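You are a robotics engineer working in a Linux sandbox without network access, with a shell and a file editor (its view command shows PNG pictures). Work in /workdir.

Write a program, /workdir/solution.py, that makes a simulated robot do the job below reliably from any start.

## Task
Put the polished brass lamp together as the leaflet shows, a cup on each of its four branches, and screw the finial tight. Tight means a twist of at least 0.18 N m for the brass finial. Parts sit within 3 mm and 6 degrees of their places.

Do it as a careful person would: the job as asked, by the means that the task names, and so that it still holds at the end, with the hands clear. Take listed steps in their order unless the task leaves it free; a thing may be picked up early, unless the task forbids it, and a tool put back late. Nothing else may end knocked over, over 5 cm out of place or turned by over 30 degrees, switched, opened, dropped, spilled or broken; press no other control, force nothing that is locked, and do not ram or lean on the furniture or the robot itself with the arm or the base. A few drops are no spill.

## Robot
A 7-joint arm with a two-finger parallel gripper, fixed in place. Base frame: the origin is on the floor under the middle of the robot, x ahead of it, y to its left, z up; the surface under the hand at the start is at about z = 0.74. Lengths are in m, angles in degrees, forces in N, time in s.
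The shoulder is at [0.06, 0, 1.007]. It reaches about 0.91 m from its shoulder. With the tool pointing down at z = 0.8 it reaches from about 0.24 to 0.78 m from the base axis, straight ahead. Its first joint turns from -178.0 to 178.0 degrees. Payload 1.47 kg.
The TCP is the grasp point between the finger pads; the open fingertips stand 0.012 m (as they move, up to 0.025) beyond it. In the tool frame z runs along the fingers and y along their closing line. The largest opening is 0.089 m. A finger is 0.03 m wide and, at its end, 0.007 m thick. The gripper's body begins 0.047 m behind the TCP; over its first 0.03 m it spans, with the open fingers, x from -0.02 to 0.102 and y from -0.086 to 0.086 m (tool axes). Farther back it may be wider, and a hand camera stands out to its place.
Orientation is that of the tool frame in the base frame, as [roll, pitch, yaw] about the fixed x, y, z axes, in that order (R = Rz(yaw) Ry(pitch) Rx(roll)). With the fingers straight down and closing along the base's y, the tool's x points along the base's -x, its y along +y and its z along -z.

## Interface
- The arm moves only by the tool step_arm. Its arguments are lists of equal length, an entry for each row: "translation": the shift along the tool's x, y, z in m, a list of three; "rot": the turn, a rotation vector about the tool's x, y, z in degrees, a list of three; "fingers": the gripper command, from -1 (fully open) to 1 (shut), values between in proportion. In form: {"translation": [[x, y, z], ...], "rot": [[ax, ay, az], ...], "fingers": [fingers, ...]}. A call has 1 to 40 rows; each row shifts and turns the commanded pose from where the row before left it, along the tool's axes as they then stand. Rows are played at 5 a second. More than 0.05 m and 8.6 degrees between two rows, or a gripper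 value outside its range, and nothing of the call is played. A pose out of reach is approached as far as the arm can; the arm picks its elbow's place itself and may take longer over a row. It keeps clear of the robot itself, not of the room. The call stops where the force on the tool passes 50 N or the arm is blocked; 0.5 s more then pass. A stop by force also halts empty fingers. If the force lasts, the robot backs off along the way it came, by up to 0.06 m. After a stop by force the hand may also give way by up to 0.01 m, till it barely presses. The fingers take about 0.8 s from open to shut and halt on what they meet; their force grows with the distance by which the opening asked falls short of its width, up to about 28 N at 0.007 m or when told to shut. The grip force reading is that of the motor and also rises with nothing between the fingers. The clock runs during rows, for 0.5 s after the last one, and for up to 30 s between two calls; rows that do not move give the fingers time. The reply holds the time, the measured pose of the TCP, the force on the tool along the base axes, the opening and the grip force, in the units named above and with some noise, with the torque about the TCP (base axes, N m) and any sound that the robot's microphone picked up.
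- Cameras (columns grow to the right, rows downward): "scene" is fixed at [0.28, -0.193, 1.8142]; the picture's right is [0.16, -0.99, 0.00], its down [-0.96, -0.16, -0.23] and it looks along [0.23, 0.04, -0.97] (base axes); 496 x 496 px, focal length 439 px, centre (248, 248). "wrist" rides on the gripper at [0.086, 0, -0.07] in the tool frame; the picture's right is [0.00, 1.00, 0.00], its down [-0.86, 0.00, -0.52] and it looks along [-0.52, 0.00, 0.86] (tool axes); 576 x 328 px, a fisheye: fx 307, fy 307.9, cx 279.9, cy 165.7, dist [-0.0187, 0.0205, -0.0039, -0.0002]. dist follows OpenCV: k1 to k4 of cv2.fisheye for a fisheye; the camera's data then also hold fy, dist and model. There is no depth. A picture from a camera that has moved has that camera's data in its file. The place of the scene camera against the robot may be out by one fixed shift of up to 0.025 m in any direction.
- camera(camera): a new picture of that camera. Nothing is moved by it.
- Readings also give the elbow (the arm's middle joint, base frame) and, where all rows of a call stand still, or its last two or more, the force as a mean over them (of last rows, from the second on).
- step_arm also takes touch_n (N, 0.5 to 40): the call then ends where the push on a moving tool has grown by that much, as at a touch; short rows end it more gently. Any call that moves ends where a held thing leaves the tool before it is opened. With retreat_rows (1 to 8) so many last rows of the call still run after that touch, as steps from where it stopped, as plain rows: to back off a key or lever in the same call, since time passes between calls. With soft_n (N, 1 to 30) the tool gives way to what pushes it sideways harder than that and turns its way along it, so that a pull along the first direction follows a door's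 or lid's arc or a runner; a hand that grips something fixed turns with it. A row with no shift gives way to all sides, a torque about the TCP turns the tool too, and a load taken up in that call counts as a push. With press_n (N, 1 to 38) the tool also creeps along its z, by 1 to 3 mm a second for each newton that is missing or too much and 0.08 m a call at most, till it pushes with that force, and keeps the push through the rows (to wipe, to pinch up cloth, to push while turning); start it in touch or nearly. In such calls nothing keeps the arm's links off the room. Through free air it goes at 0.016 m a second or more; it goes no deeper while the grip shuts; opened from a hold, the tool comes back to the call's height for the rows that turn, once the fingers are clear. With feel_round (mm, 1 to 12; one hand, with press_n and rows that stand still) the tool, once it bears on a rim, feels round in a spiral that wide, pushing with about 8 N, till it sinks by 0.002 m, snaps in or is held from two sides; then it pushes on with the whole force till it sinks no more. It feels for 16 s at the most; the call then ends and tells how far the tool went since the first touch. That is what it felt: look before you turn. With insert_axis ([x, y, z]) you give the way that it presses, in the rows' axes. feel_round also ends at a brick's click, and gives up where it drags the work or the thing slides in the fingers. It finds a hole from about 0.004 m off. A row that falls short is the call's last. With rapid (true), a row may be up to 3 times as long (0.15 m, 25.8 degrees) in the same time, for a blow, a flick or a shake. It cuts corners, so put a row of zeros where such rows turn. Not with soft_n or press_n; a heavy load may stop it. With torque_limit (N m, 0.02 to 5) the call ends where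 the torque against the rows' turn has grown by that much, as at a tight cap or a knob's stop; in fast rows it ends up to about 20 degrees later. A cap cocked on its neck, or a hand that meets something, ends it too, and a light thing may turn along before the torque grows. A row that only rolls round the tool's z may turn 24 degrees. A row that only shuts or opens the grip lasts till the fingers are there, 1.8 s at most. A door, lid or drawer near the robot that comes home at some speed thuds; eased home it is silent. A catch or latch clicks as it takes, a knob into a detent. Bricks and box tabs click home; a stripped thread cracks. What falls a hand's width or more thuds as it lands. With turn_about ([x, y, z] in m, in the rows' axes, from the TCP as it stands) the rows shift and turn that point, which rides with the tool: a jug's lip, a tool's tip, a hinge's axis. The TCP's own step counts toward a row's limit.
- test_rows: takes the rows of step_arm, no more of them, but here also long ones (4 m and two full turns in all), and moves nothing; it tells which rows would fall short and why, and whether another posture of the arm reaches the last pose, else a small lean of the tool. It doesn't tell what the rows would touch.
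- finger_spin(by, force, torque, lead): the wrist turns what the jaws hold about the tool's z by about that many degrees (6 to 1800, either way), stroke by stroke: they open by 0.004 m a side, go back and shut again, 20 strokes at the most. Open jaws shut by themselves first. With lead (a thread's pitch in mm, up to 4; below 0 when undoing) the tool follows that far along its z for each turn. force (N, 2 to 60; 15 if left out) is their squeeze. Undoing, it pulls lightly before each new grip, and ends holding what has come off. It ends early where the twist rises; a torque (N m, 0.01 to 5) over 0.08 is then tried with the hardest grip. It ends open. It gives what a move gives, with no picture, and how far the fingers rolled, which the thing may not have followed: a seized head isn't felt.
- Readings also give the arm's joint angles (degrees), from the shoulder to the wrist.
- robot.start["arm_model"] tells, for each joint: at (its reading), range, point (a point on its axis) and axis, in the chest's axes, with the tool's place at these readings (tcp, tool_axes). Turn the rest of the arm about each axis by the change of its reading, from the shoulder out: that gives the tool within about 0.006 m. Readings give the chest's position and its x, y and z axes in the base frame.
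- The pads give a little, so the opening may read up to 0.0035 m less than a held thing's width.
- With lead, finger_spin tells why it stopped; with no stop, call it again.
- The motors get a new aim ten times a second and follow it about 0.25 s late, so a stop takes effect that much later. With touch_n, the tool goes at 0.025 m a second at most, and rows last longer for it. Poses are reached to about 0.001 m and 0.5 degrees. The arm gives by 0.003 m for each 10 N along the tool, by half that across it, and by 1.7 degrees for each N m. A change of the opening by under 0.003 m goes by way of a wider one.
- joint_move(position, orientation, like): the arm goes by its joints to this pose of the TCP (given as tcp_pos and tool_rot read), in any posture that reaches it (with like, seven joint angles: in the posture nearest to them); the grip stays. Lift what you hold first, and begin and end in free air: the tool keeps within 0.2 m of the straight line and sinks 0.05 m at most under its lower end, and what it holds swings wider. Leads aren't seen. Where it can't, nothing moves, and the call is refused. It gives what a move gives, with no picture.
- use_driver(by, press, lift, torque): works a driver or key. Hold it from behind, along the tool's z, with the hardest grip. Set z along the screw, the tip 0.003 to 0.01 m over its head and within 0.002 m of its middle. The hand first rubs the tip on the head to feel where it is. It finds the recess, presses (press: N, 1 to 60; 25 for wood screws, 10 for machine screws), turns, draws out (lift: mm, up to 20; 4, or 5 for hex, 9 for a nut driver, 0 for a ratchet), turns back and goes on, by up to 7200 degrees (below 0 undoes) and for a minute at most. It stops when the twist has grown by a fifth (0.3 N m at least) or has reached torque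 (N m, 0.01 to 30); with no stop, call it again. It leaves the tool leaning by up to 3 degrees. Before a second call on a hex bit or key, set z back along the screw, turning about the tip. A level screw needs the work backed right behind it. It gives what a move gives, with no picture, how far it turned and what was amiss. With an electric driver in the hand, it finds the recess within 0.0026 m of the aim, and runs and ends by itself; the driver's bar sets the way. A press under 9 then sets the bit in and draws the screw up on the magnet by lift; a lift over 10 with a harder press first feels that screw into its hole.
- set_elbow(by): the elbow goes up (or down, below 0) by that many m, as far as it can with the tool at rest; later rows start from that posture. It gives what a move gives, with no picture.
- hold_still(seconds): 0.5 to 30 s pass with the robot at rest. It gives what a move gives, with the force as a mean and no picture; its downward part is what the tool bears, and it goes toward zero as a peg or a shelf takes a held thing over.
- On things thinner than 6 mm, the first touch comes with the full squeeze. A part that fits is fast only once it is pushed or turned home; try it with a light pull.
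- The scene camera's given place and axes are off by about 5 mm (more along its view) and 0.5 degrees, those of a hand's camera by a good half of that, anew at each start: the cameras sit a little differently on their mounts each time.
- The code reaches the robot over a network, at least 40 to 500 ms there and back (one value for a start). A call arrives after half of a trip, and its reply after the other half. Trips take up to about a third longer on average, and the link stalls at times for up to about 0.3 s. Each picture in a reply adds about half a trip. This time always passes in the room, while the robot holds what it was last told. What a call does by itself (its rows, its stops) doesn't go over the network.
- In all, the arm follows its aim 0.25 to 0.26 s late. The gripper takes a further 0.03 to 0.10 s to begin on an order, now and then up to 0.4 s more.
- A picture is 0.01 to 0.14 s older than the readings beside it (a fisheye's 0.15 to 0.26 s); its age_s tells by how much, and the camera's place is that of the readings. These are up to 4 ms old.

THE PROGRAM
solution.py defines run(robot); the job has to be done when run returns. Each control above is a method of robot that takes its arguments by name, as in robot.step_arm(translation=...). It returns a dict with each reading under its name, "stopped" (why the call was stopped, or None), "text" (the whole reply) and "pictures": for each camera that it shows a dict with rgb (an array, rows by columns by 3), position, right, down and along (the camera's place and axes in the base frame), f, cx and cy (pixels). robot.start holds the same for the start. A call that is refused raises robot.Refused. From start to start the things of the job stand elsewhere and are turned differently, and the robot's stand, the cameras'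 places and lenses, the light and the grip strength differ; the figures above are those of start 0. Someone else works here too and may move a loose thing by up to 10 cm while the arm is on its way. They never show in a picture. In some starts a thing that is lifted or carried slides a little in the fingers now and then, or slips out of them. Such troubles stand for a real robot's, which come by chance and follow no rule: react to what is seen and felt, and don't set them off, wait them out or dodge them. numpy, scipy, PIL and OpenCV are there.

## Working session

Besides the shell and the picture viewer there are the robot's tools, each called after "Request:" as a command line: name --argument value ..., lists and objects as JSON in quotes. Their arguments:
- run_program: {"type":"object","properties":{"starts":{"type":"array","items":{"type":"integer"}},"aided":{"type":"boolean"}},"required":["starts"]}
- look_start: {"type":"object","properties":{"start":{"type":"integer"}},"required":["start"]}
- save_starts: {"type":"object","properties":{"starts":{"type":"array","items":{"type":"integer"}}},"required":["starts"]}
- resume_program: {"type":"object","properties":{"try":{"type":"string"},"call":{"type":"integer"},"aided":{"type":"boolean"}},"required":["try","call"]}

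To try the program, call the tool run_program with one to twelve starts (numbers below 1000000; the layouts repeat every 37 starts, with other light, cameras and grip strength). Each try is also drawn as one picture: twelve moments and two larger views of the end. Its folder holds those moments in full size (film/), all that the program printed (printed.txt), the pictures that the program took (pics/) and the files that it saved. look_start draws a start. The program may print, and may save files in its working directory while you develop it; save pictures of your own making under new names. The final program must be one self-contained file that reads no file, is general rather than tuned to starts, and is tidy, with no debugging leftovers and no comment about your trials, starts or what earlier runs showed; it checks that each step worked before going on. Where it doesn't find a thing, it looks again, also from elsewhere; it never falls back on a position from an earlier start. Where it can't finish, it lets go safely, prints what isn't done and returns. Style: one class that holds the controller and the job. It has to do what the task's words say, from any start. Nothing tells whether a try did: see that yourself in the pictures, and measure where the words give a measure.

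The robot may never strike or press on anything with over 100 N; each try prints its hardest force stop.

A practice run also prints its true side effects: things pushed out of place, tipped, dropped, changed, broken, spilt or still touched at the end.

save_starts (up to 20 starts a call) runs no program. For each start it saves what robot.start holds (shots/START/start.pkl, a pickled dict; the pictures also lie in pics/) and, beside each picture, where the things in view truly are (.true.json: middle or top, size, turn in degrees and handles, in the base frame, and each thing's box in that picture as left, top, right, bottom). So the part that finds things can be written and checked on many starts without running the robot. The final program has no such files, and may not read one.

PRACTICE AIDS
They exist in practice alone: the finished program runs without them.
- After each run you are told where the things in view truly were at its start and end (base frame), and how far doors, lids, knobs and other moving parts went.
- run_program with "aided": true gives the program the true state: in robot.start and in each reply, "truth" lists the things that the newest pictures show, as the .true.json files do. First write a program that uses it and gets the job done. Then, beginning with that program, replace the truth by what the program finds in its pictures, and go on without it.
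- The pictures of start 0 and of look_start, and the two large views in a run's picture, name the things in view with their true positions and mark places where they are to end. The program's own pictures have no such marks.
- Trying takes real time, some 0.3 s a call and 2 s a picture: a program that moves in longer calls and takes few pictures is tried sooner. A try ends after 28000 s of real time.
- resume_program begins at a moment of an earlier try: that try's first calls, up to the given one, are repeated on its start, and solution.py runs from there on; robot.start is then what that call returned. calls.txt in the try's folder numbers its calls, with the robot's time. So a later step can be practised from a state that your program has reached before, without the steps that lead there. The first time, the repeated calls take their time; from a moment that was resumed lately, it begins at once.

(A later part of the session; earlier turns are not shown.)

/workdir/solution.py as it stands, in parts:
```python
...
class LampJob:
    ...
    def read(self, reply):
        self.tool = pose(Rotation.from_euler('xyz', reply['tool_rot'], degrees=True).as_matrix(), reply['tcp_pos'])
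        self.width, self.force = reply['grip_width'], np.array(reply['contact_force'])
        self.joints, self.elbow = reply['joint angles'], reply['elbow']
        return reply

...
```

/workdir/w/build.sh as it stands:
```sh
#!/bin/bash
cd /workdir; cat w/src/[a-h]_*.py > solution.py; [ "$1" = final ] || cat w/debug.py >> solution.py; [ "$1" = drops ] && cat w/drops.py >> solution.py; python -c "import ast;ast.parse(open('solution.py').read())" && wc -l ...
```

```bash
cd /workdir; cat w/t14.py; cat w/t15.py; ls /tmp/*.pkl; ls tries 2>/dev/null | tail -30; ls
```

```text
exec(open('/workdir/w/offline.py').read())
out={}
for run in sorted(os.path.basename(d) for d in glob.glob('/workdir/runs/02[57]_*')):
    job,r=begin(run); ns=nums(run); P={n:polar(toolof(meta(run,n))) for n in ns}; groups=[[]]
    for n in ns[7:]:
        p=P[n]; near=abs(p[1]-.46)<.004 and abs(p[2]-.083)<.004; far=abs(p[1]-.52)<.004 and abs(p[4]+38)<1
        if near and groups[-1] and abs(P[groups[-1][-1]][4])>30 or not (near or far): groups.append([])
        if near or far: groups[-1].append(n)
    foot=job.lamp[0]
    for g in [g for g in groups if len(g)>=12][:4]:
        if run=='025_start115' and g[0]>100: continue
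        views=[job.view(*shot(run,n)) for n in g]; leaflet=find_leaflet(views)
        for v in views: cover(v,leaflet,4)
        job.lamp=[foot]
        after=[x for x in r[1:] if 0<x[0]-g[-1]<6]
        job.find_lamp(views) if not after else None
        if after:
            lv=[job.view(*shot(run,n)) for n in after[0]]; best=(-1,None)
            for name in dict.fromkeys(STEPS[:-4]):
                job.lamp=[foot]; dress(job,name); job.find_crown(lv)
                job.lamp=[p for p in job.lamp if p.name!='branch' or job.seated(p,lv)]
                q,l=agreement(assembly(job.lamp),pose(),lv+best_views(views,foot.pose[:3,3]))
                if (q-.2)*l>best[0]+5: best=((q-.2)*l,job.lamp)
            job.lamp=best[1] or [foot]
            if job.lamp[-1].name=='finial':
                for goal in lamp_goals(job.lamp,'cup')[::24]:
                    p=make_part('cup',goal.base.pose@goal.offset,goal); job.lamp.append(p)
                    if not job.seated(p,lv): job.lamp.pop()
        for v in views: cover(v,assembly(job.lamp),3)
        wanted=missing_from(job.lamp); t0=time.process_time()
        loose=name_parts(list(find_parts(views,sorted(set(wanted)))),wanted)
        out[run,g[0]]=(wanted,[(p.name,apply(p.pose,p.kind.middle),lean(p.pose),getattr(p,'quality',0)) for p in loose],time.process_time()-t0)
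pickle.dump(out,open(sys.argv[1],'wb'))
/tmp/det10.pkl
/tmp/det13.pkl
/tmp/det2.pkl
/tmp/det26.pkl
pics
runs
shots
solution.py
start0
wcat: w/t15.py: No such file or directory
```

```bash
cd /workdir; ps -ef | grep -v grep | grep -E "bash|t14" | cut -c1-1500; ls runs | tail -30
```

```text
agent     1321  1320  0 12:38 ?        00:00:00 bash /dev/fd/3
agent     3272  1321  0 15:56 ?        00:00:00 bash /dev/fd/3
agent     3273  3272  0 15:56 ?        00:00:00 bash /dev/fd/3
agent     3360  1321  0 16:06 ?        00:00:00 bash /dev/fd/3
agent     3361  3360  0 16:06 ?        00:00:00 bash /dev/fd/3
022_start110
022_start111
023_start108
024_start103
025_start112
025_start113
025_start114
025_start115
025_start116
025_start117
025_start118
025_start119
025_start120
025_start121
025_start122
025_start123
026_start118
027_start124
027_start125
027_start126
027_start127
027_start128
027_start129
027_start130
027_start131
027_start132
027_start133
027_start134
027_start135
028_start131
```

```bash
J=/tmp/bash_jobs.1000/56bc5cfa19d5; cat $J/rc; tail -60 $J/stdout; ls -la /tmp/*.pkl; ps aux | grep t14 | head -3
```

```text
1772 solution.py
-rw-r--r-- 1 agent agent 3094 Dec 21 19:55 /tmp/det10.pkl
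-rw-r--r-- 1 agent agent 3094 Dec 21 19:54 /tmp/det13.pkl
-rw-r--r-- 1 agent agent 3094 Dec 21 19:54 /tmp/det2.pkl
-rw-r--r-- 1 agent agent 3094 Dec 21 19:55 /tmp/det26.pkl
agent     3634  0.0  0.0   4320  2612 ?        S    16:13   0:00 grep t14cat: /tmp/bash_jobs.1000/56bc5cfa19d5/rc: No such file or directory
```

```bash
cd /workdir; sed -n 1140,1480p solution.py
```

```text
            inward = norm(T[:2, 2]) - T[:2, 2] @ unit(spot[:2])
            goals.append(make_goal(Record(pose=T), pose(), cost=cost.min() + extra + inward))
        cost[norm(spots - spot) < 0.08] = np.inf
    return goals


def make_world(arm, things, fixtures, failed=()):
    """What the hand must keep clear of and by how much, the level above all of it, and grasps that have not worked."""
    points = np.concatenate([apply(t.pose, t.kind.shell) for t in things] + fixtures)
    return Record(arm=arm, points=points, tree=cKDTree(points), room=1.5 * MM, level=points[:, 2].max() + 0.02,
                  failed=failed)


# ---------------------------------------------------------------- the job

# How far to either side of the lamp the table is searched, after so many troubles in a row.
SPANS = (60, 60, 85, 72, 95, 66, 78, 90)


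class LampJob:
    """The robot's controller and the job. A step that did not work raises RuntimeError."""

    def __init__(self, robot):
        self.robot = robot
        self.arm = make_arm(robot.start)
        self.fingers = -1.0
        self.grey = None
        self.mount = np.zeros(7)
        self.lamp, self.loose, self.fixtures, self.failed = [], [], [], []
        self.outline = None
        self.held = None
        self.tight = False
        self.moves, self.brought = Counter(), set()
        self.troubles, self.known = 0, False
        self.read(robot.start)

    # ------------------------------------------------------------ moving

    def read(self, reply):
        self.tool = pose(Rotation.from_euler('xyz', reply['tool_rot'], degrees=True).as_matrix(), reply['tcp_pos'])
        self.width, self.force = reply['grip_width'], np.array(reply['contact_force'])
        self.joints, self.elbow = reply['joint angles'], reply['elbow']
        return reply

    def play(self, steps, **options):
        """Play rows given as poses relative to the tool. Tells why they were stopped."""
        reply = self.read(self.robot.step_arm(
            translation=[s[:3, 3].tolist() for s in steps], rot=[rotation_vector(s).tolist() for s in steps],
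            fingers=[self.fingers] * len(steps), **options))
        if self.held and not self.holding():
            raise RuntimeError(f'the {self.held.name} has slipped out of the fingers')
        return reply['stopped'] or ''

    def press(self, steps, force, **options):
        """Play rows while pushing straight down."""
        self.play(steps, press_n=force, insert_axis=(-self.tool[2, :3]).tolist(), **options)

    def move(self, poses, **options):
        """Take the tool through poses. False if a touch (touch_n) ended the move early."""
        end = poses[-1]
        while poses:
            path = [self.tool]
            for T in poses:
                path += straight(path[-1], T, 0.022 if self.held else 0.048, 8.4)
            played, poses = path[:41], path[41:]
            stop = self.play([inverse(a) @ b for a, b in zip(played, played[1:])], **options)
            if 'as much as was asked' in stop:
                return False
            if 'left the tool' in stop:
                poses = path[1 + np.argmin([np.dot(apart(self.tool, T), (200, 1)) for T in played[:-1]]):]
            elif stop:
                raise RuntimeError(stop)
        if np.greater(apart(self.tool, end), (0.02, 5)).any():
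            raise RuntimeError('the arm fell short of its aim')
        return True

    def trim(self, aim):
        """Take out what is left of the arm's error at a pose."""
        for _ in range(3):
            if np.less(apart(self.tool, aim), (0.35 * MM, 0.35)).all():
                break
            self.move([aim])

    def grip(self, width):
        self.fingers = float(np.clip(1 - 2 * width / OPEN, -1, 1))
        self.play([pose()])

    def holding(self):
        return self.held is not None and self.width > 0.5 * self.held.hold.grip.width

    def world(self, skip=None, lamp=None):
        return make_world(self.arm, without((lamp or self.lamp) + self.loose, [skip]), self.fixtures, self.failed)

    def lift_elbow(self):
        sag = postures(self.arm, [self.tool])[2][0, 0, 2] - self.elbow[2]
        if sag > 0.025:
            self.read(self.robot.set_elbow(by=sag))

    def back_off(self, by):
        """Draw the hand back along its fingers, as far as the arm can."""
        self.play([shift(-Z * by / 2)] * 2)

    def climb(self):
        """Rise to the level at which the empty hand is above everything."""
        world, boxes = self.world(), hand_boxes(self.width, self.width)
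        if back := overhang(world, self.tool, boxes):
            self.back_off(back)
        self.move(rise(self.tool, hand_corners(boxes), world.level))
        self.lift_elbow()

    def travel(self, way_in):
        self.climb()
        if abs(self.joints[2]) > 90:
            self.home()
        self.move(swing(self.tool, way_in[0]) + way_in[1:])

    def home(self):
        """Rise high over the table and take up the plain elbow-up posture there."""
        self.move(straight(self.tool, within_reach(shift(Z * max(1.13 - self.tool[2, 3], 0)) @ self.tool)))
        azimuth = float(np.clip(polar(self.tool)[0], -52, 78))
        home = from_polar(azimuth, 0.46, 0.123, 0, 0, 0)
        try:
            self.read(self.robot.joint_move(position=home[:3, 3].tolist(), orientation=[180, 0, azimuth],
                                            like=postures(self.arm, [home])[1][0].tolist()))
        except self.robot.Refused:
            self.move(swing(self.tool, home))

    # ------------------------------------------------------------ seeing

    def picture(self):
        time.sleep(0.3)
        return self.robot.camera(camera='wrist')['pictures']['wrist'], placed(finger_mesh(self.width), self.tool)

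    def view(self, picture, fingers):
        view = make_view(picture, self.grey, fingers)
        set_mount(view, self.mount)
        return view

    def look(self):
        return self.view(*self.picture())

    def tour(self, stations):
        """Views from a row of poses high over the table."""
        self.fingers, shots = -1.0, []
        for station in stations:
            self.move(swing(self.tool, within_reach(station)))
            shots.append(self.picture())
        if self.grey is None:
            self.grey = table_colour([picture for picture, _ in shots])
        return [self.view(*shot) for shot in shots]

    def table_views(self, middle, span):
        """Views of a sector of the table: of its near part on the way out and of its far part on the way back."""
        azimuths = np.linspace(max(middle - span, -90), min(middle + span, 100), span // 12 + 1)
        azimuths = azimuths[::-1] if polar(self.tool)[0] > middle else azimuths
        return self.tour([from_polar(a, 0.46, 0.083, 0, 0, 0) for a in azimuths]
                         + [from_polar(a, 0.52, 0.07, 0, -38, 0) for a in azimuths[::-1]])

    def lamp_views(self):
        """Views from all round the top of the lamp."""
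        azimuth, radius = polar(self.lamp[0].pose)[:2]
        height = self.world().level + 0.02 - SHOULDER[2]
        spins = sorted((-135, -45, 45, 135), reverse=bool(polar(self.tool)[5] > 0))
        return self.tour([from_polar(azimuth, radius, height, 0, 0, spin) for spin in spins])

    def bodies(self, skip):
        """Faces of the lamp's parts and of the held one, which may hide others."""
        parts = without(self.lamp + ([self.held] if self.held else []), skip)
        return [apply(part.pose, part.kind.mesh.faces) for part in parts]

    def track(self, parts, views, slack, reaches=(9, 5, 3, 2)):
        """Refit some parts of the lamp as one body. Tells how well and with how much edge the views bear them out."""
        mesh, others = assembly(parts), self.bodies(parts)
        T = fit(mesh, pose(), views, slack, reaches, others, pivot=parts[0].pose[:3, 3])
        for part in parts:
            part.pose = T @ part.pose
        return agreement(mesh, T, views, others)

    def crown(self):
        """The ring, which may turn on the rod, and what it carries."""
        return [part for part in self.lamp if part.name in ('branch ring', 'branch', 'cup')]

    def find_crown(self, views):
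        """Find the crown at whatever turn it stands; an uneven load may tip it a little."""
        if crown := self.crown():
            for part in crown:
                part.pose = in_place(part)
            mesh, others, centre = assembly(crown), self.bodies(crown), crown[0].pose[:3, 3]
            widest = 45 if len(crown) == 1 else 180
            angle = max(range(-widest, widest, 3),
                        key=lambda a: agreement(mesh, turn(Z, a, centre), views, others)[0] - abs(a) / 20000)
            for part in crown:
                part.pose = turn(Z, angle, centre) @ part.pose
            tip = 1.5 if 1 < len(crown) < 5 else 0.01
            self.track(crown, views, (0.7, 0.7, tip / 3, tip, tip, 3), (8, 5, 3, 2))

    def find_lamp(self, views):
        """Refit the lamp where it was or where a wide disc of brass is seen, whichever fits best."""
        results, poses = [], [part.pose for part in self.lamp]
        for place in [poses[0][:3, 3]] * bool(self.mount.any()) + list(large_discs(views)):
            for part, T in zip(self.lamp, poses):
                part.pose = shift(place - poses[0][:3, 3]) @ T
            close = best_views(views, place + 0.05 * Z)
            quality = self.track(self.lamp, close, (10, 10, 0.01, 0.01, 0.01, 0.01), (12, 8, 5, 3, 2))[0]
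            results.append((quality, [part.pose for part in self.lamp]))
        quality, poses = max(results, key=lambda r: r[0])
        for part, T in zip(self.lamp, poses):
            part.pose = T
        if quality < 0.2:
            raise RuntimeError('the lamp is not to be seen')

    def calibrate(self, views):
        """Find how the camera sits on its mount, from views of the bare foot and its rod."""
        for reach in (12, 8, 5, 3, 2, 2):
            self.mount = calibrate(self.mount, [(self.lamp[0], views)], reach)
        for view in views:
            set_mount(view, self.mount)

    def survey(self, span):
        """Find the lamp, the rack, the leaflet and every loose part, within an angle to either side of the lamp."""
        if not self.mount.any():
            self.lamp = [make_part('foot', shift(Z * TABLE))]
            self.find_lamp(self.table_views(10, span - 25))
        views = self.table_views(polar(self.lamp[0].pose)[0], span)
        leaflet = find_leaflet(views)
        for view in views:
            cover(view, leaflet, 4)
        self.fixtures = [cloud(leaflet, 0.012), cloud(ROBOT_BASE, 0.02)]
        self.find_lamp(views)
        if not self.mount.any():
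            self.calibrate(views + self.lamp_views())
        elif len(self.lamp) > 1:
            self.inspect()
        self.fixtures.append(cloud(find_rack(views), 4 * MM))
        for view in views:
            cover(view, assembly(self.lamp), 3)
        wanted = missing_from(self.lamp)
        self.loose = name_parts(list(find_parts(views, sorted(set(wanted)))), wanted)
        if self.outline is None:
            if len(self.loose) < 4:
                raise RuntimeError('the parts are not to be seen')
            self.outline = ConvexHull([part.pose[:2, 3] for part in self.loose]).equations

    def sight(self, part, reaches):
        """Refit a loose part in a new picture."""
        view, others = self.look(), self.bodies([part])
        part.pose = settle(part.kind, part.pose, [view], others, reaches)
        if agreement(part.kind.mesh, part.pose, [view], others)[0] < 0.2:
            raise RuntimeError(f'the {part.name} is not where it was seen')

    def find_in_hand(self, view, doubt=False):
        """Refit the held part. False if the view does not bear it out."""
        part = self.held
        part.pose, quality = refit_held(part.hold, self.tool, view, self.bodies([part]), doubt)
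        part.hold.pose = inverse(self.tool) @ part.pose
        return quality > 0.15

    def sight_work(self, goal, doubt=False):
        """Refit the held part and the place on the lamp that it is to go to, in one picture."""
        view = self.look()
        held = self.find_in_hand(view, doubt)
        quality, length = self.track(self.lamp, [view], (3, 3, 0.01, 0.01, 0.01, 0.01))
        if quality < 0.1 and length > 300:
            raise RuntimeError('the lamp is not where it was seen')
        if goal.base is not self.lamp[0]:
            self.track(self.crown(), [view], (0.5, 0.5, 0.01, 0.2, 0.2, 1.5))
        if goal.base.name == 'branch':
            self.track([goal.base], [view], (0.3, 0.3, 0.3, 0.5, 0.7, 1.5), (4, 3, 2))
        return held

    def seated(self, part, views):
        """Refit a part of the lamp, and note if the views show it and if it is askew. True if it sits well.
        It takes clearer evidence to doubt a part that has been seen to sit well."""
        aim, fits, slack = in_place(part), [], (0.7, 0.7, 3, 2, 2, 3 if 'branch' in part.name else 0.05)
        limits = (4.5 * MM if part.seen and not part.askew else 3 * MM, 8 if 'branch' in part.name else 6)
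        for height in (0, THREAD) if part.name in ('branch', 'finial') else (0,):
            part.pose = shift(Z * height) @ aim
            fits.append(Record(quality=self.track([part], views, slack)[0], pose=part.pose, raised=height > 0))
        part.pose = max(fits, key=lambda f: f.quality - 0.03 * f.raised).pose
        part.seen = max(f.quality for f in fits) > 0.24
        part.askew = np.greater(apart(aim, part.pose), limits).any()
        if part.name not in OUTER_PARTS or not part.seen:
            part.pose = in_place(part)
        return part.seen and not part.askew

    def inspect(self):
        """Look the lamp over and strike off the parts that are not there. True if all are."""
        self.climb()
        views = self.lamp_views()
        self.track(self.lamp, views, (3, 3, 0.01, 0.01, 0.01, 0.01))
        self.find_crown(views)
        for part in self.lamp[1:]:
            if part.name in OUTER_PARTS or not part.seen:
                self.seated(part, views)
        gone = [part for part in self.lamp[1:] if not (part.seen and part.goal.base.seen)]
        self.lamp = without(self.lamp, gone)
        return not gone

    def confirm(self):
        if not self.inspect():
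            raise RuntimeError('a part is not seen in its place on the lamp')

    # ------------------------------------------------------------ handling

    def pick(self, part, grasp):
        """Take a part by a planned grasp and lift it. False if a close look calls for a new plan."""
        hold = grasp.hold
        part.pose = grasp.tool @ hold.pose
        self.fingers = float(1 - 2 * hold.grip.opened / OPEN)
        self.failed.append(grasp.tool)
        self.travel(grasp.way_in)
        self.sight(part, (12, 8, 5, 3, 2))
        aim = part.pose @ inverse(hold.pose)
        if np.greater(apart(aim, grasp.tool), (0.008, 12)).any():
            self.failed.pop()
            return False
        way = way_out(aim, hold, grasp.back)[-2::-1] + [aim @ shift(-Z * 4 * MM)]
        if max(map(stretch, way)) > FULL_STRETCH:
            return False
        if not self.move(way, touch_n=5):
            raise RuntimeError(f'the hand met something on its way to the {part.name}')
        self.sight(part, (6, 4, 3, 2))
        aim = part.pose @ inverse(hold.pose)
        self.trim(aim @ shift(-Z * 2 * MM))
        self.move([aim], touch_n=5)
        self.grip(0)
        in_tool = inverse(self.tool) @ part.pose
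        hold.pose = shift(-Y * apply(in_tool, hold.grip.contact)) @ in_tool
        if not 0.85 * hold.grip.width - 2 * MM < self.width < hold.grip.width + 4.5 * MM:
            raise RuntimeError(f'the fingers did not close on the {part.name}')
        self.held, self.loose, self.lamp = part, without(self.loose, [part]), without(self.lamp, [part])
        part.hold, part.goal, part.origin, part.seen, part.askew = hold, None, part.pose, False, False
        self.tight &= part.name != 'finial'
        free = shift(grasp.lift) @ self.tool
        self.move(straight(self.tool, free, 0.01) + rise(free, laden(hold), CARRYING_LEVEL))
        if not self.find_in_hand(self.look()):
            raise RuntimeError(f'the {part.name} is not in the fingers as planned')
        self.failed.pop()
        return True

    def height_over(self, goal):
```

```bash
cd /workdir; sed -n 1480,1772p solution.py
```

```text
    def height_over(self, goal):
        """How far the held part is above its goal."""
        return self.tool[2, 3] - tool_at(self.held.hold, goal, 0)[2, 3]

    def engage(self, goal, doubt):
        """Start the held part on the rod, or push it home on a pin or in a socket, feeling for the way where needed."""
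        part, hover = self.held, goal.travel + 4 * MM
        if not self.sight_work(goal, doubt):
            raise RuntimeError(f'the {part.name} is not in the fingers as it was')
        self.move([tool_at(part.hold, goal, goal.travel + 0.02)])
        if free := self.move(straight(self.tool, tool_at(part.hold, goal, hover), 5 * MM), touch_n=3):
            self.sight_work(goal)
            self.trim(tool_at(part.hold, goal, hover))
            free = self.move(straight(self.tool, shift(-Z * 11 * MM) @ self.tool, 3 * MM), touch_n=3)
        start, on_rod = self.tool[:2, 3], goal.base is self.lamp[0]
        good, enough = (goal.travel - 4 * MM,) * 2 if on_rod else (3 * MM, goal.travel - 7 * MM)
        if free and not on_rod:
            self.lower(goal, -0.01)
        if self.height_over(goal) > good:
            self.press([pose()] * 3, 4, feel_round=3)
            if not on_rod and good < self.height_over(goal) < goal.travel - 3 * MM:
                self.lower(goal, -0.01)
        return -9 * MM < self.height_over(goal) < enough and norm(self.tool[:2, 3] - start) < 5.5 * MM

    def lower(self, goal, height, touch=4):
        """Slide the held part down to a height over its goal, giving way to side forces, or until it bears."""
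        line, stalls, weight = self.tool[:2, 3], 0, self.held.kind.weight
        while (above := self.height_over(goal)) > height + 0.7 * MM and stalls < 2:
            side = self.force[:2]
            if norm(side) > 1.5:
                line = self.tool[:2, 3] + np.clip(side * 0.2 * MM, -MM, MM)
            near = above < 0.012
            aim = tool_at(self.held.hold, goal, max(height, above - 6 * MM if near else max(above - 0.03, 0.008)))
            aim[:2, 3] = line
            free = self.move(straight(self.tool, aim, 2.5 * MM if near else 0.01), touch_n=touch + weight)
            bears = not free or self.force[2] > touch
            if bears and self.height_over(goal) < 3 * MM or self.force[2] > touch + 6:
                break
            stalls += self.height_over(goal) > above - MM

    def pivot(self, goal, last):
        """Swing the hand about the pads, while the rod holds the part upright, to a pitch that lets the rod pass."""
        hold = self.held.hold
        level = max(pivot_height(hold, goal), 0)
        self.lower(goal, level, 12)
        if (short := level - self.height_over(goal)) > 3 * MM:
            self.move([shift(Z * short) @ self.tool])
        contact, axis = apply(self.tool @ hold.pose, hold.grip.contact), self.tool[:3, 1]
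        angle = last - pitch(hold)
        beyond = angle + np.sign(angle) * (0.5 + np.degrees(1.8 * MM / hold.kind.height))
        angles = [*np.linspace(0, beyond, int(abs(beyond) / 4) + 2)[1:], angle]
        self.move([turn(axis, a, contact) @ self.tool for a in angles])
        self.held.hold = pitched(hold, last)

    def tighten(self, finial):
        """Screw the finial down from above until it takes the twist."""
        aim = spinning_pose(self.arm, finial)
        self.fingers = 1 - 2 * 0.06 / OPEN
        self.travel([within_reach(shift(Z * height) @ aim) for height in (0.07, 0.05, 0.03, 0.015)])
        view = self.look()
        self.track(self.lamp, [view], (3, 3, 0.01, 0.01, 0.01, 0.01))
        if agreement(finial.kind.mesh, finial.pose, [view], self.bodies([finial]))[0] < 0.15:
            self.lamp = without(self.lamp, [finial])
            raise RuntimeError('the finial is not on the rod')
        aim = spinning_pose(self.arm, finial)
        if not self.move(straight(self.tool, aim, 0.01), touch_n=5):
            raise RuntimeError('the hand met something on its way to the finial')
        self.trim(aim)
        for _ in range(5):
            reply = self.read(self.robot.finger_spin(by=1800, force=20, torque=0.3, lead=1.25))
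            self.tight = 'rose to the torque' in (reply['stopped'] or '')
            if self.tight:
                break
        self.grip(0.06)
        self.confirm()

    def let_go(self):
        """Open the fingers and draw the hand back."""
        part, self.held = self.held, None
        part.pose = self.tool @ part.hold.pose
        self.grip(part.hold.grip.opened)
        self.move(straight(self.tool, self.tool @ shift(-Z * 0.04), 0.02))
        return part

    def set_on_table(self, goal):
        part = self.held
        self.find_in_hand(self.look())
        self.trim(tool_at(part.hold, goal, 0.016))
        self.lower(goal, -0.012, 2)
        self.loose.append(self.let_go())
        part.pose = rested(part.kind, part.pose)

    def set_on_lamp(self, goal, last_pitch):
        part = self.held
        part.goal = goal
        self.brought.add(part.name)
        for doubt in (False, False, True):
            if self.engage(goal, doubt):
                break
            back = goal.travel + goal.standoff - self.height_over(goal)
            self.move(straight(self.tool, shift(Z * back) @ self.tool, 0.01))
        else:
            raise RuntimeError(f'the {part.name} does not go on')
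        try:
            if last_pitch:
                self.pivot(goal, last_pitch)
            if goal.base is self.lamp[0]:
                self.lower(goal, -7 * MM)
        finally:
            self.lamp.append(self.let_go())
            part.pose = in_place(part)
        part.seen = part.name not in ('branch', 'finial') and self.seated(part, [self.look()])
        if not part.seen or part.name == 'branch ring':
            self.confirm()

    def place(self, goal, last_pitch=None):
        """Bring the held part to a goal and leave it there."""
        world, hold = self.world(), self.held.hold
        track = clear_track(world, self.outline, self.tool, hold, tool_at(hold, goal, goal.travel + goal.standoff))
        self.lift_elbow()
        self.move(low_route(world, track, hold))
        if goal.travel:
            self.set_on_lamp(goal, last_pitch)
        else:
            self.set_on_table(goal)

    def put_down(self):
        """Leave the held part on the table: upright if the hand allows it, at worst where it was taken."""
        part, world = self.held, self.world()
        part.goal = None
        for rest in part.kind.rests:
            if placing := plan_placing(world, part.hold, table_goals(world, self.outline, part.kind, rest)):
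                return self.place(placing.goal)
        self.place(make_goal(Record(pose=part.origin), pose()))

    # ------------------------------------------------------------ the steps

    def transfer(self, part, goals):
        """Set about bringing a part to one of some goals. False if there is no way to."""
        world = self.world(skip=part)
        grasp = plan_transfer(world, part, goals)
        if grasp and self.pick(part, grasp):
            world.room = 0.3 * MM
            if not (placing := plan_placing(world, part.hold, goals)):
                raise RuntimeError(f'the {part.name} cannot be set down as it is held')
            self.place(placing.goal, placing.pitch)
            self.troubles = 0
        return grasp is not None

    def relocate(self, part):
        """Move a part to a free spot within easy reach; a round one is set more upright if the hand allows it."""
        if self.moves[part.name] > 2 * STEPS.count(part.name):
            return False
        world, now = self.world(part, lamp_to_come(self.lamp, 'cup')), nearest_rest(part.kind, part.pose)
        rests = [rest for rest in part.kind.rests if rest is now or part.kind.round and lean(rest) < lean(now)]
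        moved = any(self.transfer(part, table_goals(world, self.outline, part.kind, rest)) for rest in rests)
        self.moves[part.name] += moved
        return moved

    def drag(self, part):
        """Draw a part that cannot be gripped where it lies along the table. False if there is no way to."""
        if not (drag := plan_dragging(self.world(skip=part), part)):
            return False
        self.fingers = 1.0
        self.travel(drag.way_in)
        if self.move(way_out(drag.tool, drag.hold, drag.back)[-2::-1] + [drag.tool], touch_n=4):
            self.trim(drag.tool)
            if not self.move(straight(self.tool, shift(-Z * 0.012) @ self.tool, 2 * MM), touch_n=3):
                self.press([shift(drag.by @ self.tool[:3, :3] / 20)] * 20, 6)
        self.move([shift(Z * 0.01) @ self.tool])
        self.troubles, self.known = self.troubles + 1, False
        return True

    def clear_around(self, part):
        """Move a neighbour of a part, if only loose things keep the hand from it."""
        near = [other for other in self.loose if other.name and 0 < apart(other.pose, part.pose)[0] < 0.17]
        near.sort(key=lambda other: apart(other.pose, part.pose)[0])
        return (can_take(make_world(self.arm, self.lamp, self.fixtures), part) and not can_take(self.world(part), part)
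                and any(self.relocate(other) for other in near))

    def free_socket(self, part):
        """Move a branch on the lamp that keeps the hand from mounting another one. False if none is in the way."""
        mounted = [other for other in self.lamp if other.name == part.name == 'branch']
        bare = without(self.lamp, mounted)
        grasp = mounted and plan_transfer(self.world(part, bare), part, lamp_goals(bare, 'branch'))
        if not grasp:
            return False
        goal = grasp.placing.goal
        palm = apply(tool_at(grasp.hold, goal, goal.travel + goal.standoff), -0.03 * Z)

        def clear(T):
            return norm(apply(T, CUP_SEAT) - palm) > 0.15

        sockets = [goal for goal in lamp_goals(self.lamp, 'branch') if clear(goal.base.pose @ goal.offset)]
        return any(self.transfer(other, sockets) or self.relocate(other) for other in mounted if not clear(other.pose))

    def make_way(self):
        """Move the parts that the growing lamp would put out of reach."""
        for part in [part for part in self.loose if part.name in STEPS[STEPS.index('branch'):]]:
            if not can_take(self.world(part, lamp_to_come(self.lamp, part.name)), part):
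                self.relocate(part)

    def put_on(self, part):
        return self.transfer(part, lamp_goals(self.lamp, part.name))

    def mount_part(self, name):
        """Put a part of this name on the lamp, or else move it or a neighbour so that this can be done."""
        parts = sorted((part for part in self.loose if part.name == name), key=lambda part: -norm(part.pose[:2, 3]))
        if not parts:
            if name in self.brought and self.search_lamp(name):
                return
            raise RuntimeError(f'no {name} is to be seen')
        lying = [part for part in parts if lean(part.pose) > 45]
        standing = without(parts, lying)
        ways = ([(way, part) for part in lying for way in (self.put_on, self.free_socket, self.relocate)]
                + [(way, part) for way in (self.put_on, self.relocate, self.free_socket) for part in standing]
                + [(way, part) for way in (self.clear_around, self.drag) for part in parts])
        if not any(way(part) for way, part in ways):
            raise RuntimeError(f'there is no way to take the {name}')

    def search_lamp(self, name):
        """Look whether a part that was brought to the lamp and struck off is there after all."""
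        count, goals = len(self.lamp), lamp_goals(self.lamp, name)[::len(YAWS) if KINDS[name].round else 1]
        self.lamp += [make_part(name, goal.base.pose @ goal.offset, goal) for goal in goals]
        self.inspect()
        return len(self.lamp) > count

    def unfinished(self):
        """The parts on the lamp that have yet to be set straight or screwed down."""
        return [part for part in self.lamp
                if part.name in OUTER_PARTS and part.askew or part.name == 'finial' and not self.tight]

    def finish(self, part):
        """Screw the finial tight, or put a cup on afresh, or a branch as long as no dish is over it."""
        part.retries += 1
        if part.name == 'finial':
            self.tighten(part)
        elif part.name == 'branch' and 'small dish' not in missing_from(self.lamp):
            self.confirm()
        elif not self.transfer(part, lamp_goals(without(self.lamp, [part]), part.name)):
            self.relocate(part)

    def clear_hand(self):
        """Get the hand empty and above everything. A part that cannot be carried off is let down where it is."""
        if self.holding() and self.troubles <= len(SPANS):
            self.put_down()
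        elif self.holding():
            self.move(straight(self.tool, shift(Z * (TABLE - self.tool[2, 3])) @ self.tool, 5 * MM), touch_n=3)
            self.loose.append(self.let_go())
        elif self.held:
            part, self.held = self.held, None
            if part.goal:
                part.pose = part.goal.base.pose @ part.goal.offset
                self.lamp.append(part)
        if self.lamp and self.tool[2, 3] < 1.04:
            if self.fingers > 0.99:
                self.grip(self.width + 0.012)
            self.back_off(0.03)
            self.climb()
        self.home()

    def run(self):
        """Take step after step. After any trouble, clear the hand and look at everything afresh."""
        for _ in range(100):
            try:
                if not self.known:
                    self.clear_hand()
                    if self.troubles >= len(SPANS):
                        break
                    self.survey(SPANS[self.troubles])
                    if len(self.crown()) < 2:
                        self.make_way()
                    self.known = True
                elif parts := [part for part in self.unfinished() if part.retries < 3]:
                    self.finish(parts[0])
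                elif missing := missing_from(self.lamp):
                    self.mount_part(missing[0])
                else:
                    self.confirm()
                    if all(part.retries >= 3 for part in self.unfinished()):
                        break
            except Exception as trouble:
                print('Trouble:', trouble)
                self.troubles, self.known = self.troubles + 1, False
                if self.troubles > len(SPANS) + 3:
                    break
        left = ([f'{name} not on the lamp' for name in missing_from(self.lamp)]
                + [f'{part.name} not fast' for part in self.unfinished()])
        print('Not done: ' + ', '.join(left) if left else 'The lamp is assembled.')


def run(robot):
    LampJob(robot).run()
```

```bash
J=/tmp/bash_jobs.1000/56bc5cfa19d5; tail -80 $J/stdout; tail $J/stderr; cd /workdir; time OMP_NUM_THREADS=1 python w/feas.py 4 7
```

```text
1772 solution.py
112 20 16 7s 8s  - [] + []
113 20 16 8s 8s  - [] + []
114 20 16 7s 8s  - [] + []
114 154 14 5s 6s  - [] + []
115 20 16 9s 9s  - [] + []
116 20 16 8s 8s  - [] + []
117 20 16 19s 11s [['finial'], []] - ['None [ 330. -446.  762.] ln29 q0.00'] + ['finial [ 328. -447.  770.] ln0 q0.42']
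117 485 5 2s 2s  - [] + []
118 20 16 9s 9s  - [] + []
118 233 12 6s 6s  - [] + []
118 561 5 1s 1s  - [] + []
118 614 5 2s 2s  - [] + []
119 20 16 13s 13s  - [] + []
120 20 16 8s 8s  - [] + []
120 70 16 7s 7s  - [] + []
120 473 6 1s 1s  - [] + []
121 20 16 8s 8s  - [] + []
121 155 14 6s 7s  - [] + []
122 20 16 8s 8s  - [] + []
122 593 3 1s 1s  - [] + []
122 643 3 1s 1s  - [] + []
122 704 3 1s 1s  - [] + []
123 20 16 8s 8s  - [] + []
125 20 16 10s 11s  - [] + []
125 68 16 10s 10s  - [] + []
126 20 16 11s 11s  - [] + []
126 121 16 11s 12s  - [] + []
128 20 16 11s 12s  - [] + []
129 20 16 11s 10s  - [] + []
129 122 15 9s 10s  - [] + []
129 286 12 5s 5s  - [] + []
129 452 9 3s 3s  - [] + []
130 20 16 7s 7s  - [] + []
131 20 16 8s 8s  - [] + []
131 68 16 8s 8s  - [] + []
132 20 16 18s 10s [['finial'], []] - ['None [ 459. -279.  761.] ln144 q0.00'] + ['finial [ 457. -279.  770.] ln0 q0.33']
132 482 5 1s 1s  - [] + []
132 526 5 2s 2s  - [] + []
132 573 5 1s 2s  - [] + []
134 20 16 7s 7s  - [] + []
134 424 7 2s 2s  - [] + []
4 15s <4s> branch r0.68 g7 t0 d11 c1.4 blind; [branch r0.82 g21 t20 d7 c1.4 4->4]
7 15s <4s> [branch r0.86 g21 t11 d4 c2.6 91->91] branch r0.45 g71 t4 d5 c1.7; branch r0.77 g7 t0 d11 c1.0 blind; [branch r0.80 g7 t20 d11 c0.8 4->4]
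real	0m30.935s
user	0m30.853s
sys	0m0.039s
```

```bash
cd /workdir; w/build.sh final; cp solution.py w/solution_029.py; rm -rf w/src_029; cp -r w/src w/src_029; python -c "import ast;ast.parse(open('solution.py').read())"; python -m pyflakes solution.py 2>/dev/null
```

```text
1772 solution.py
```

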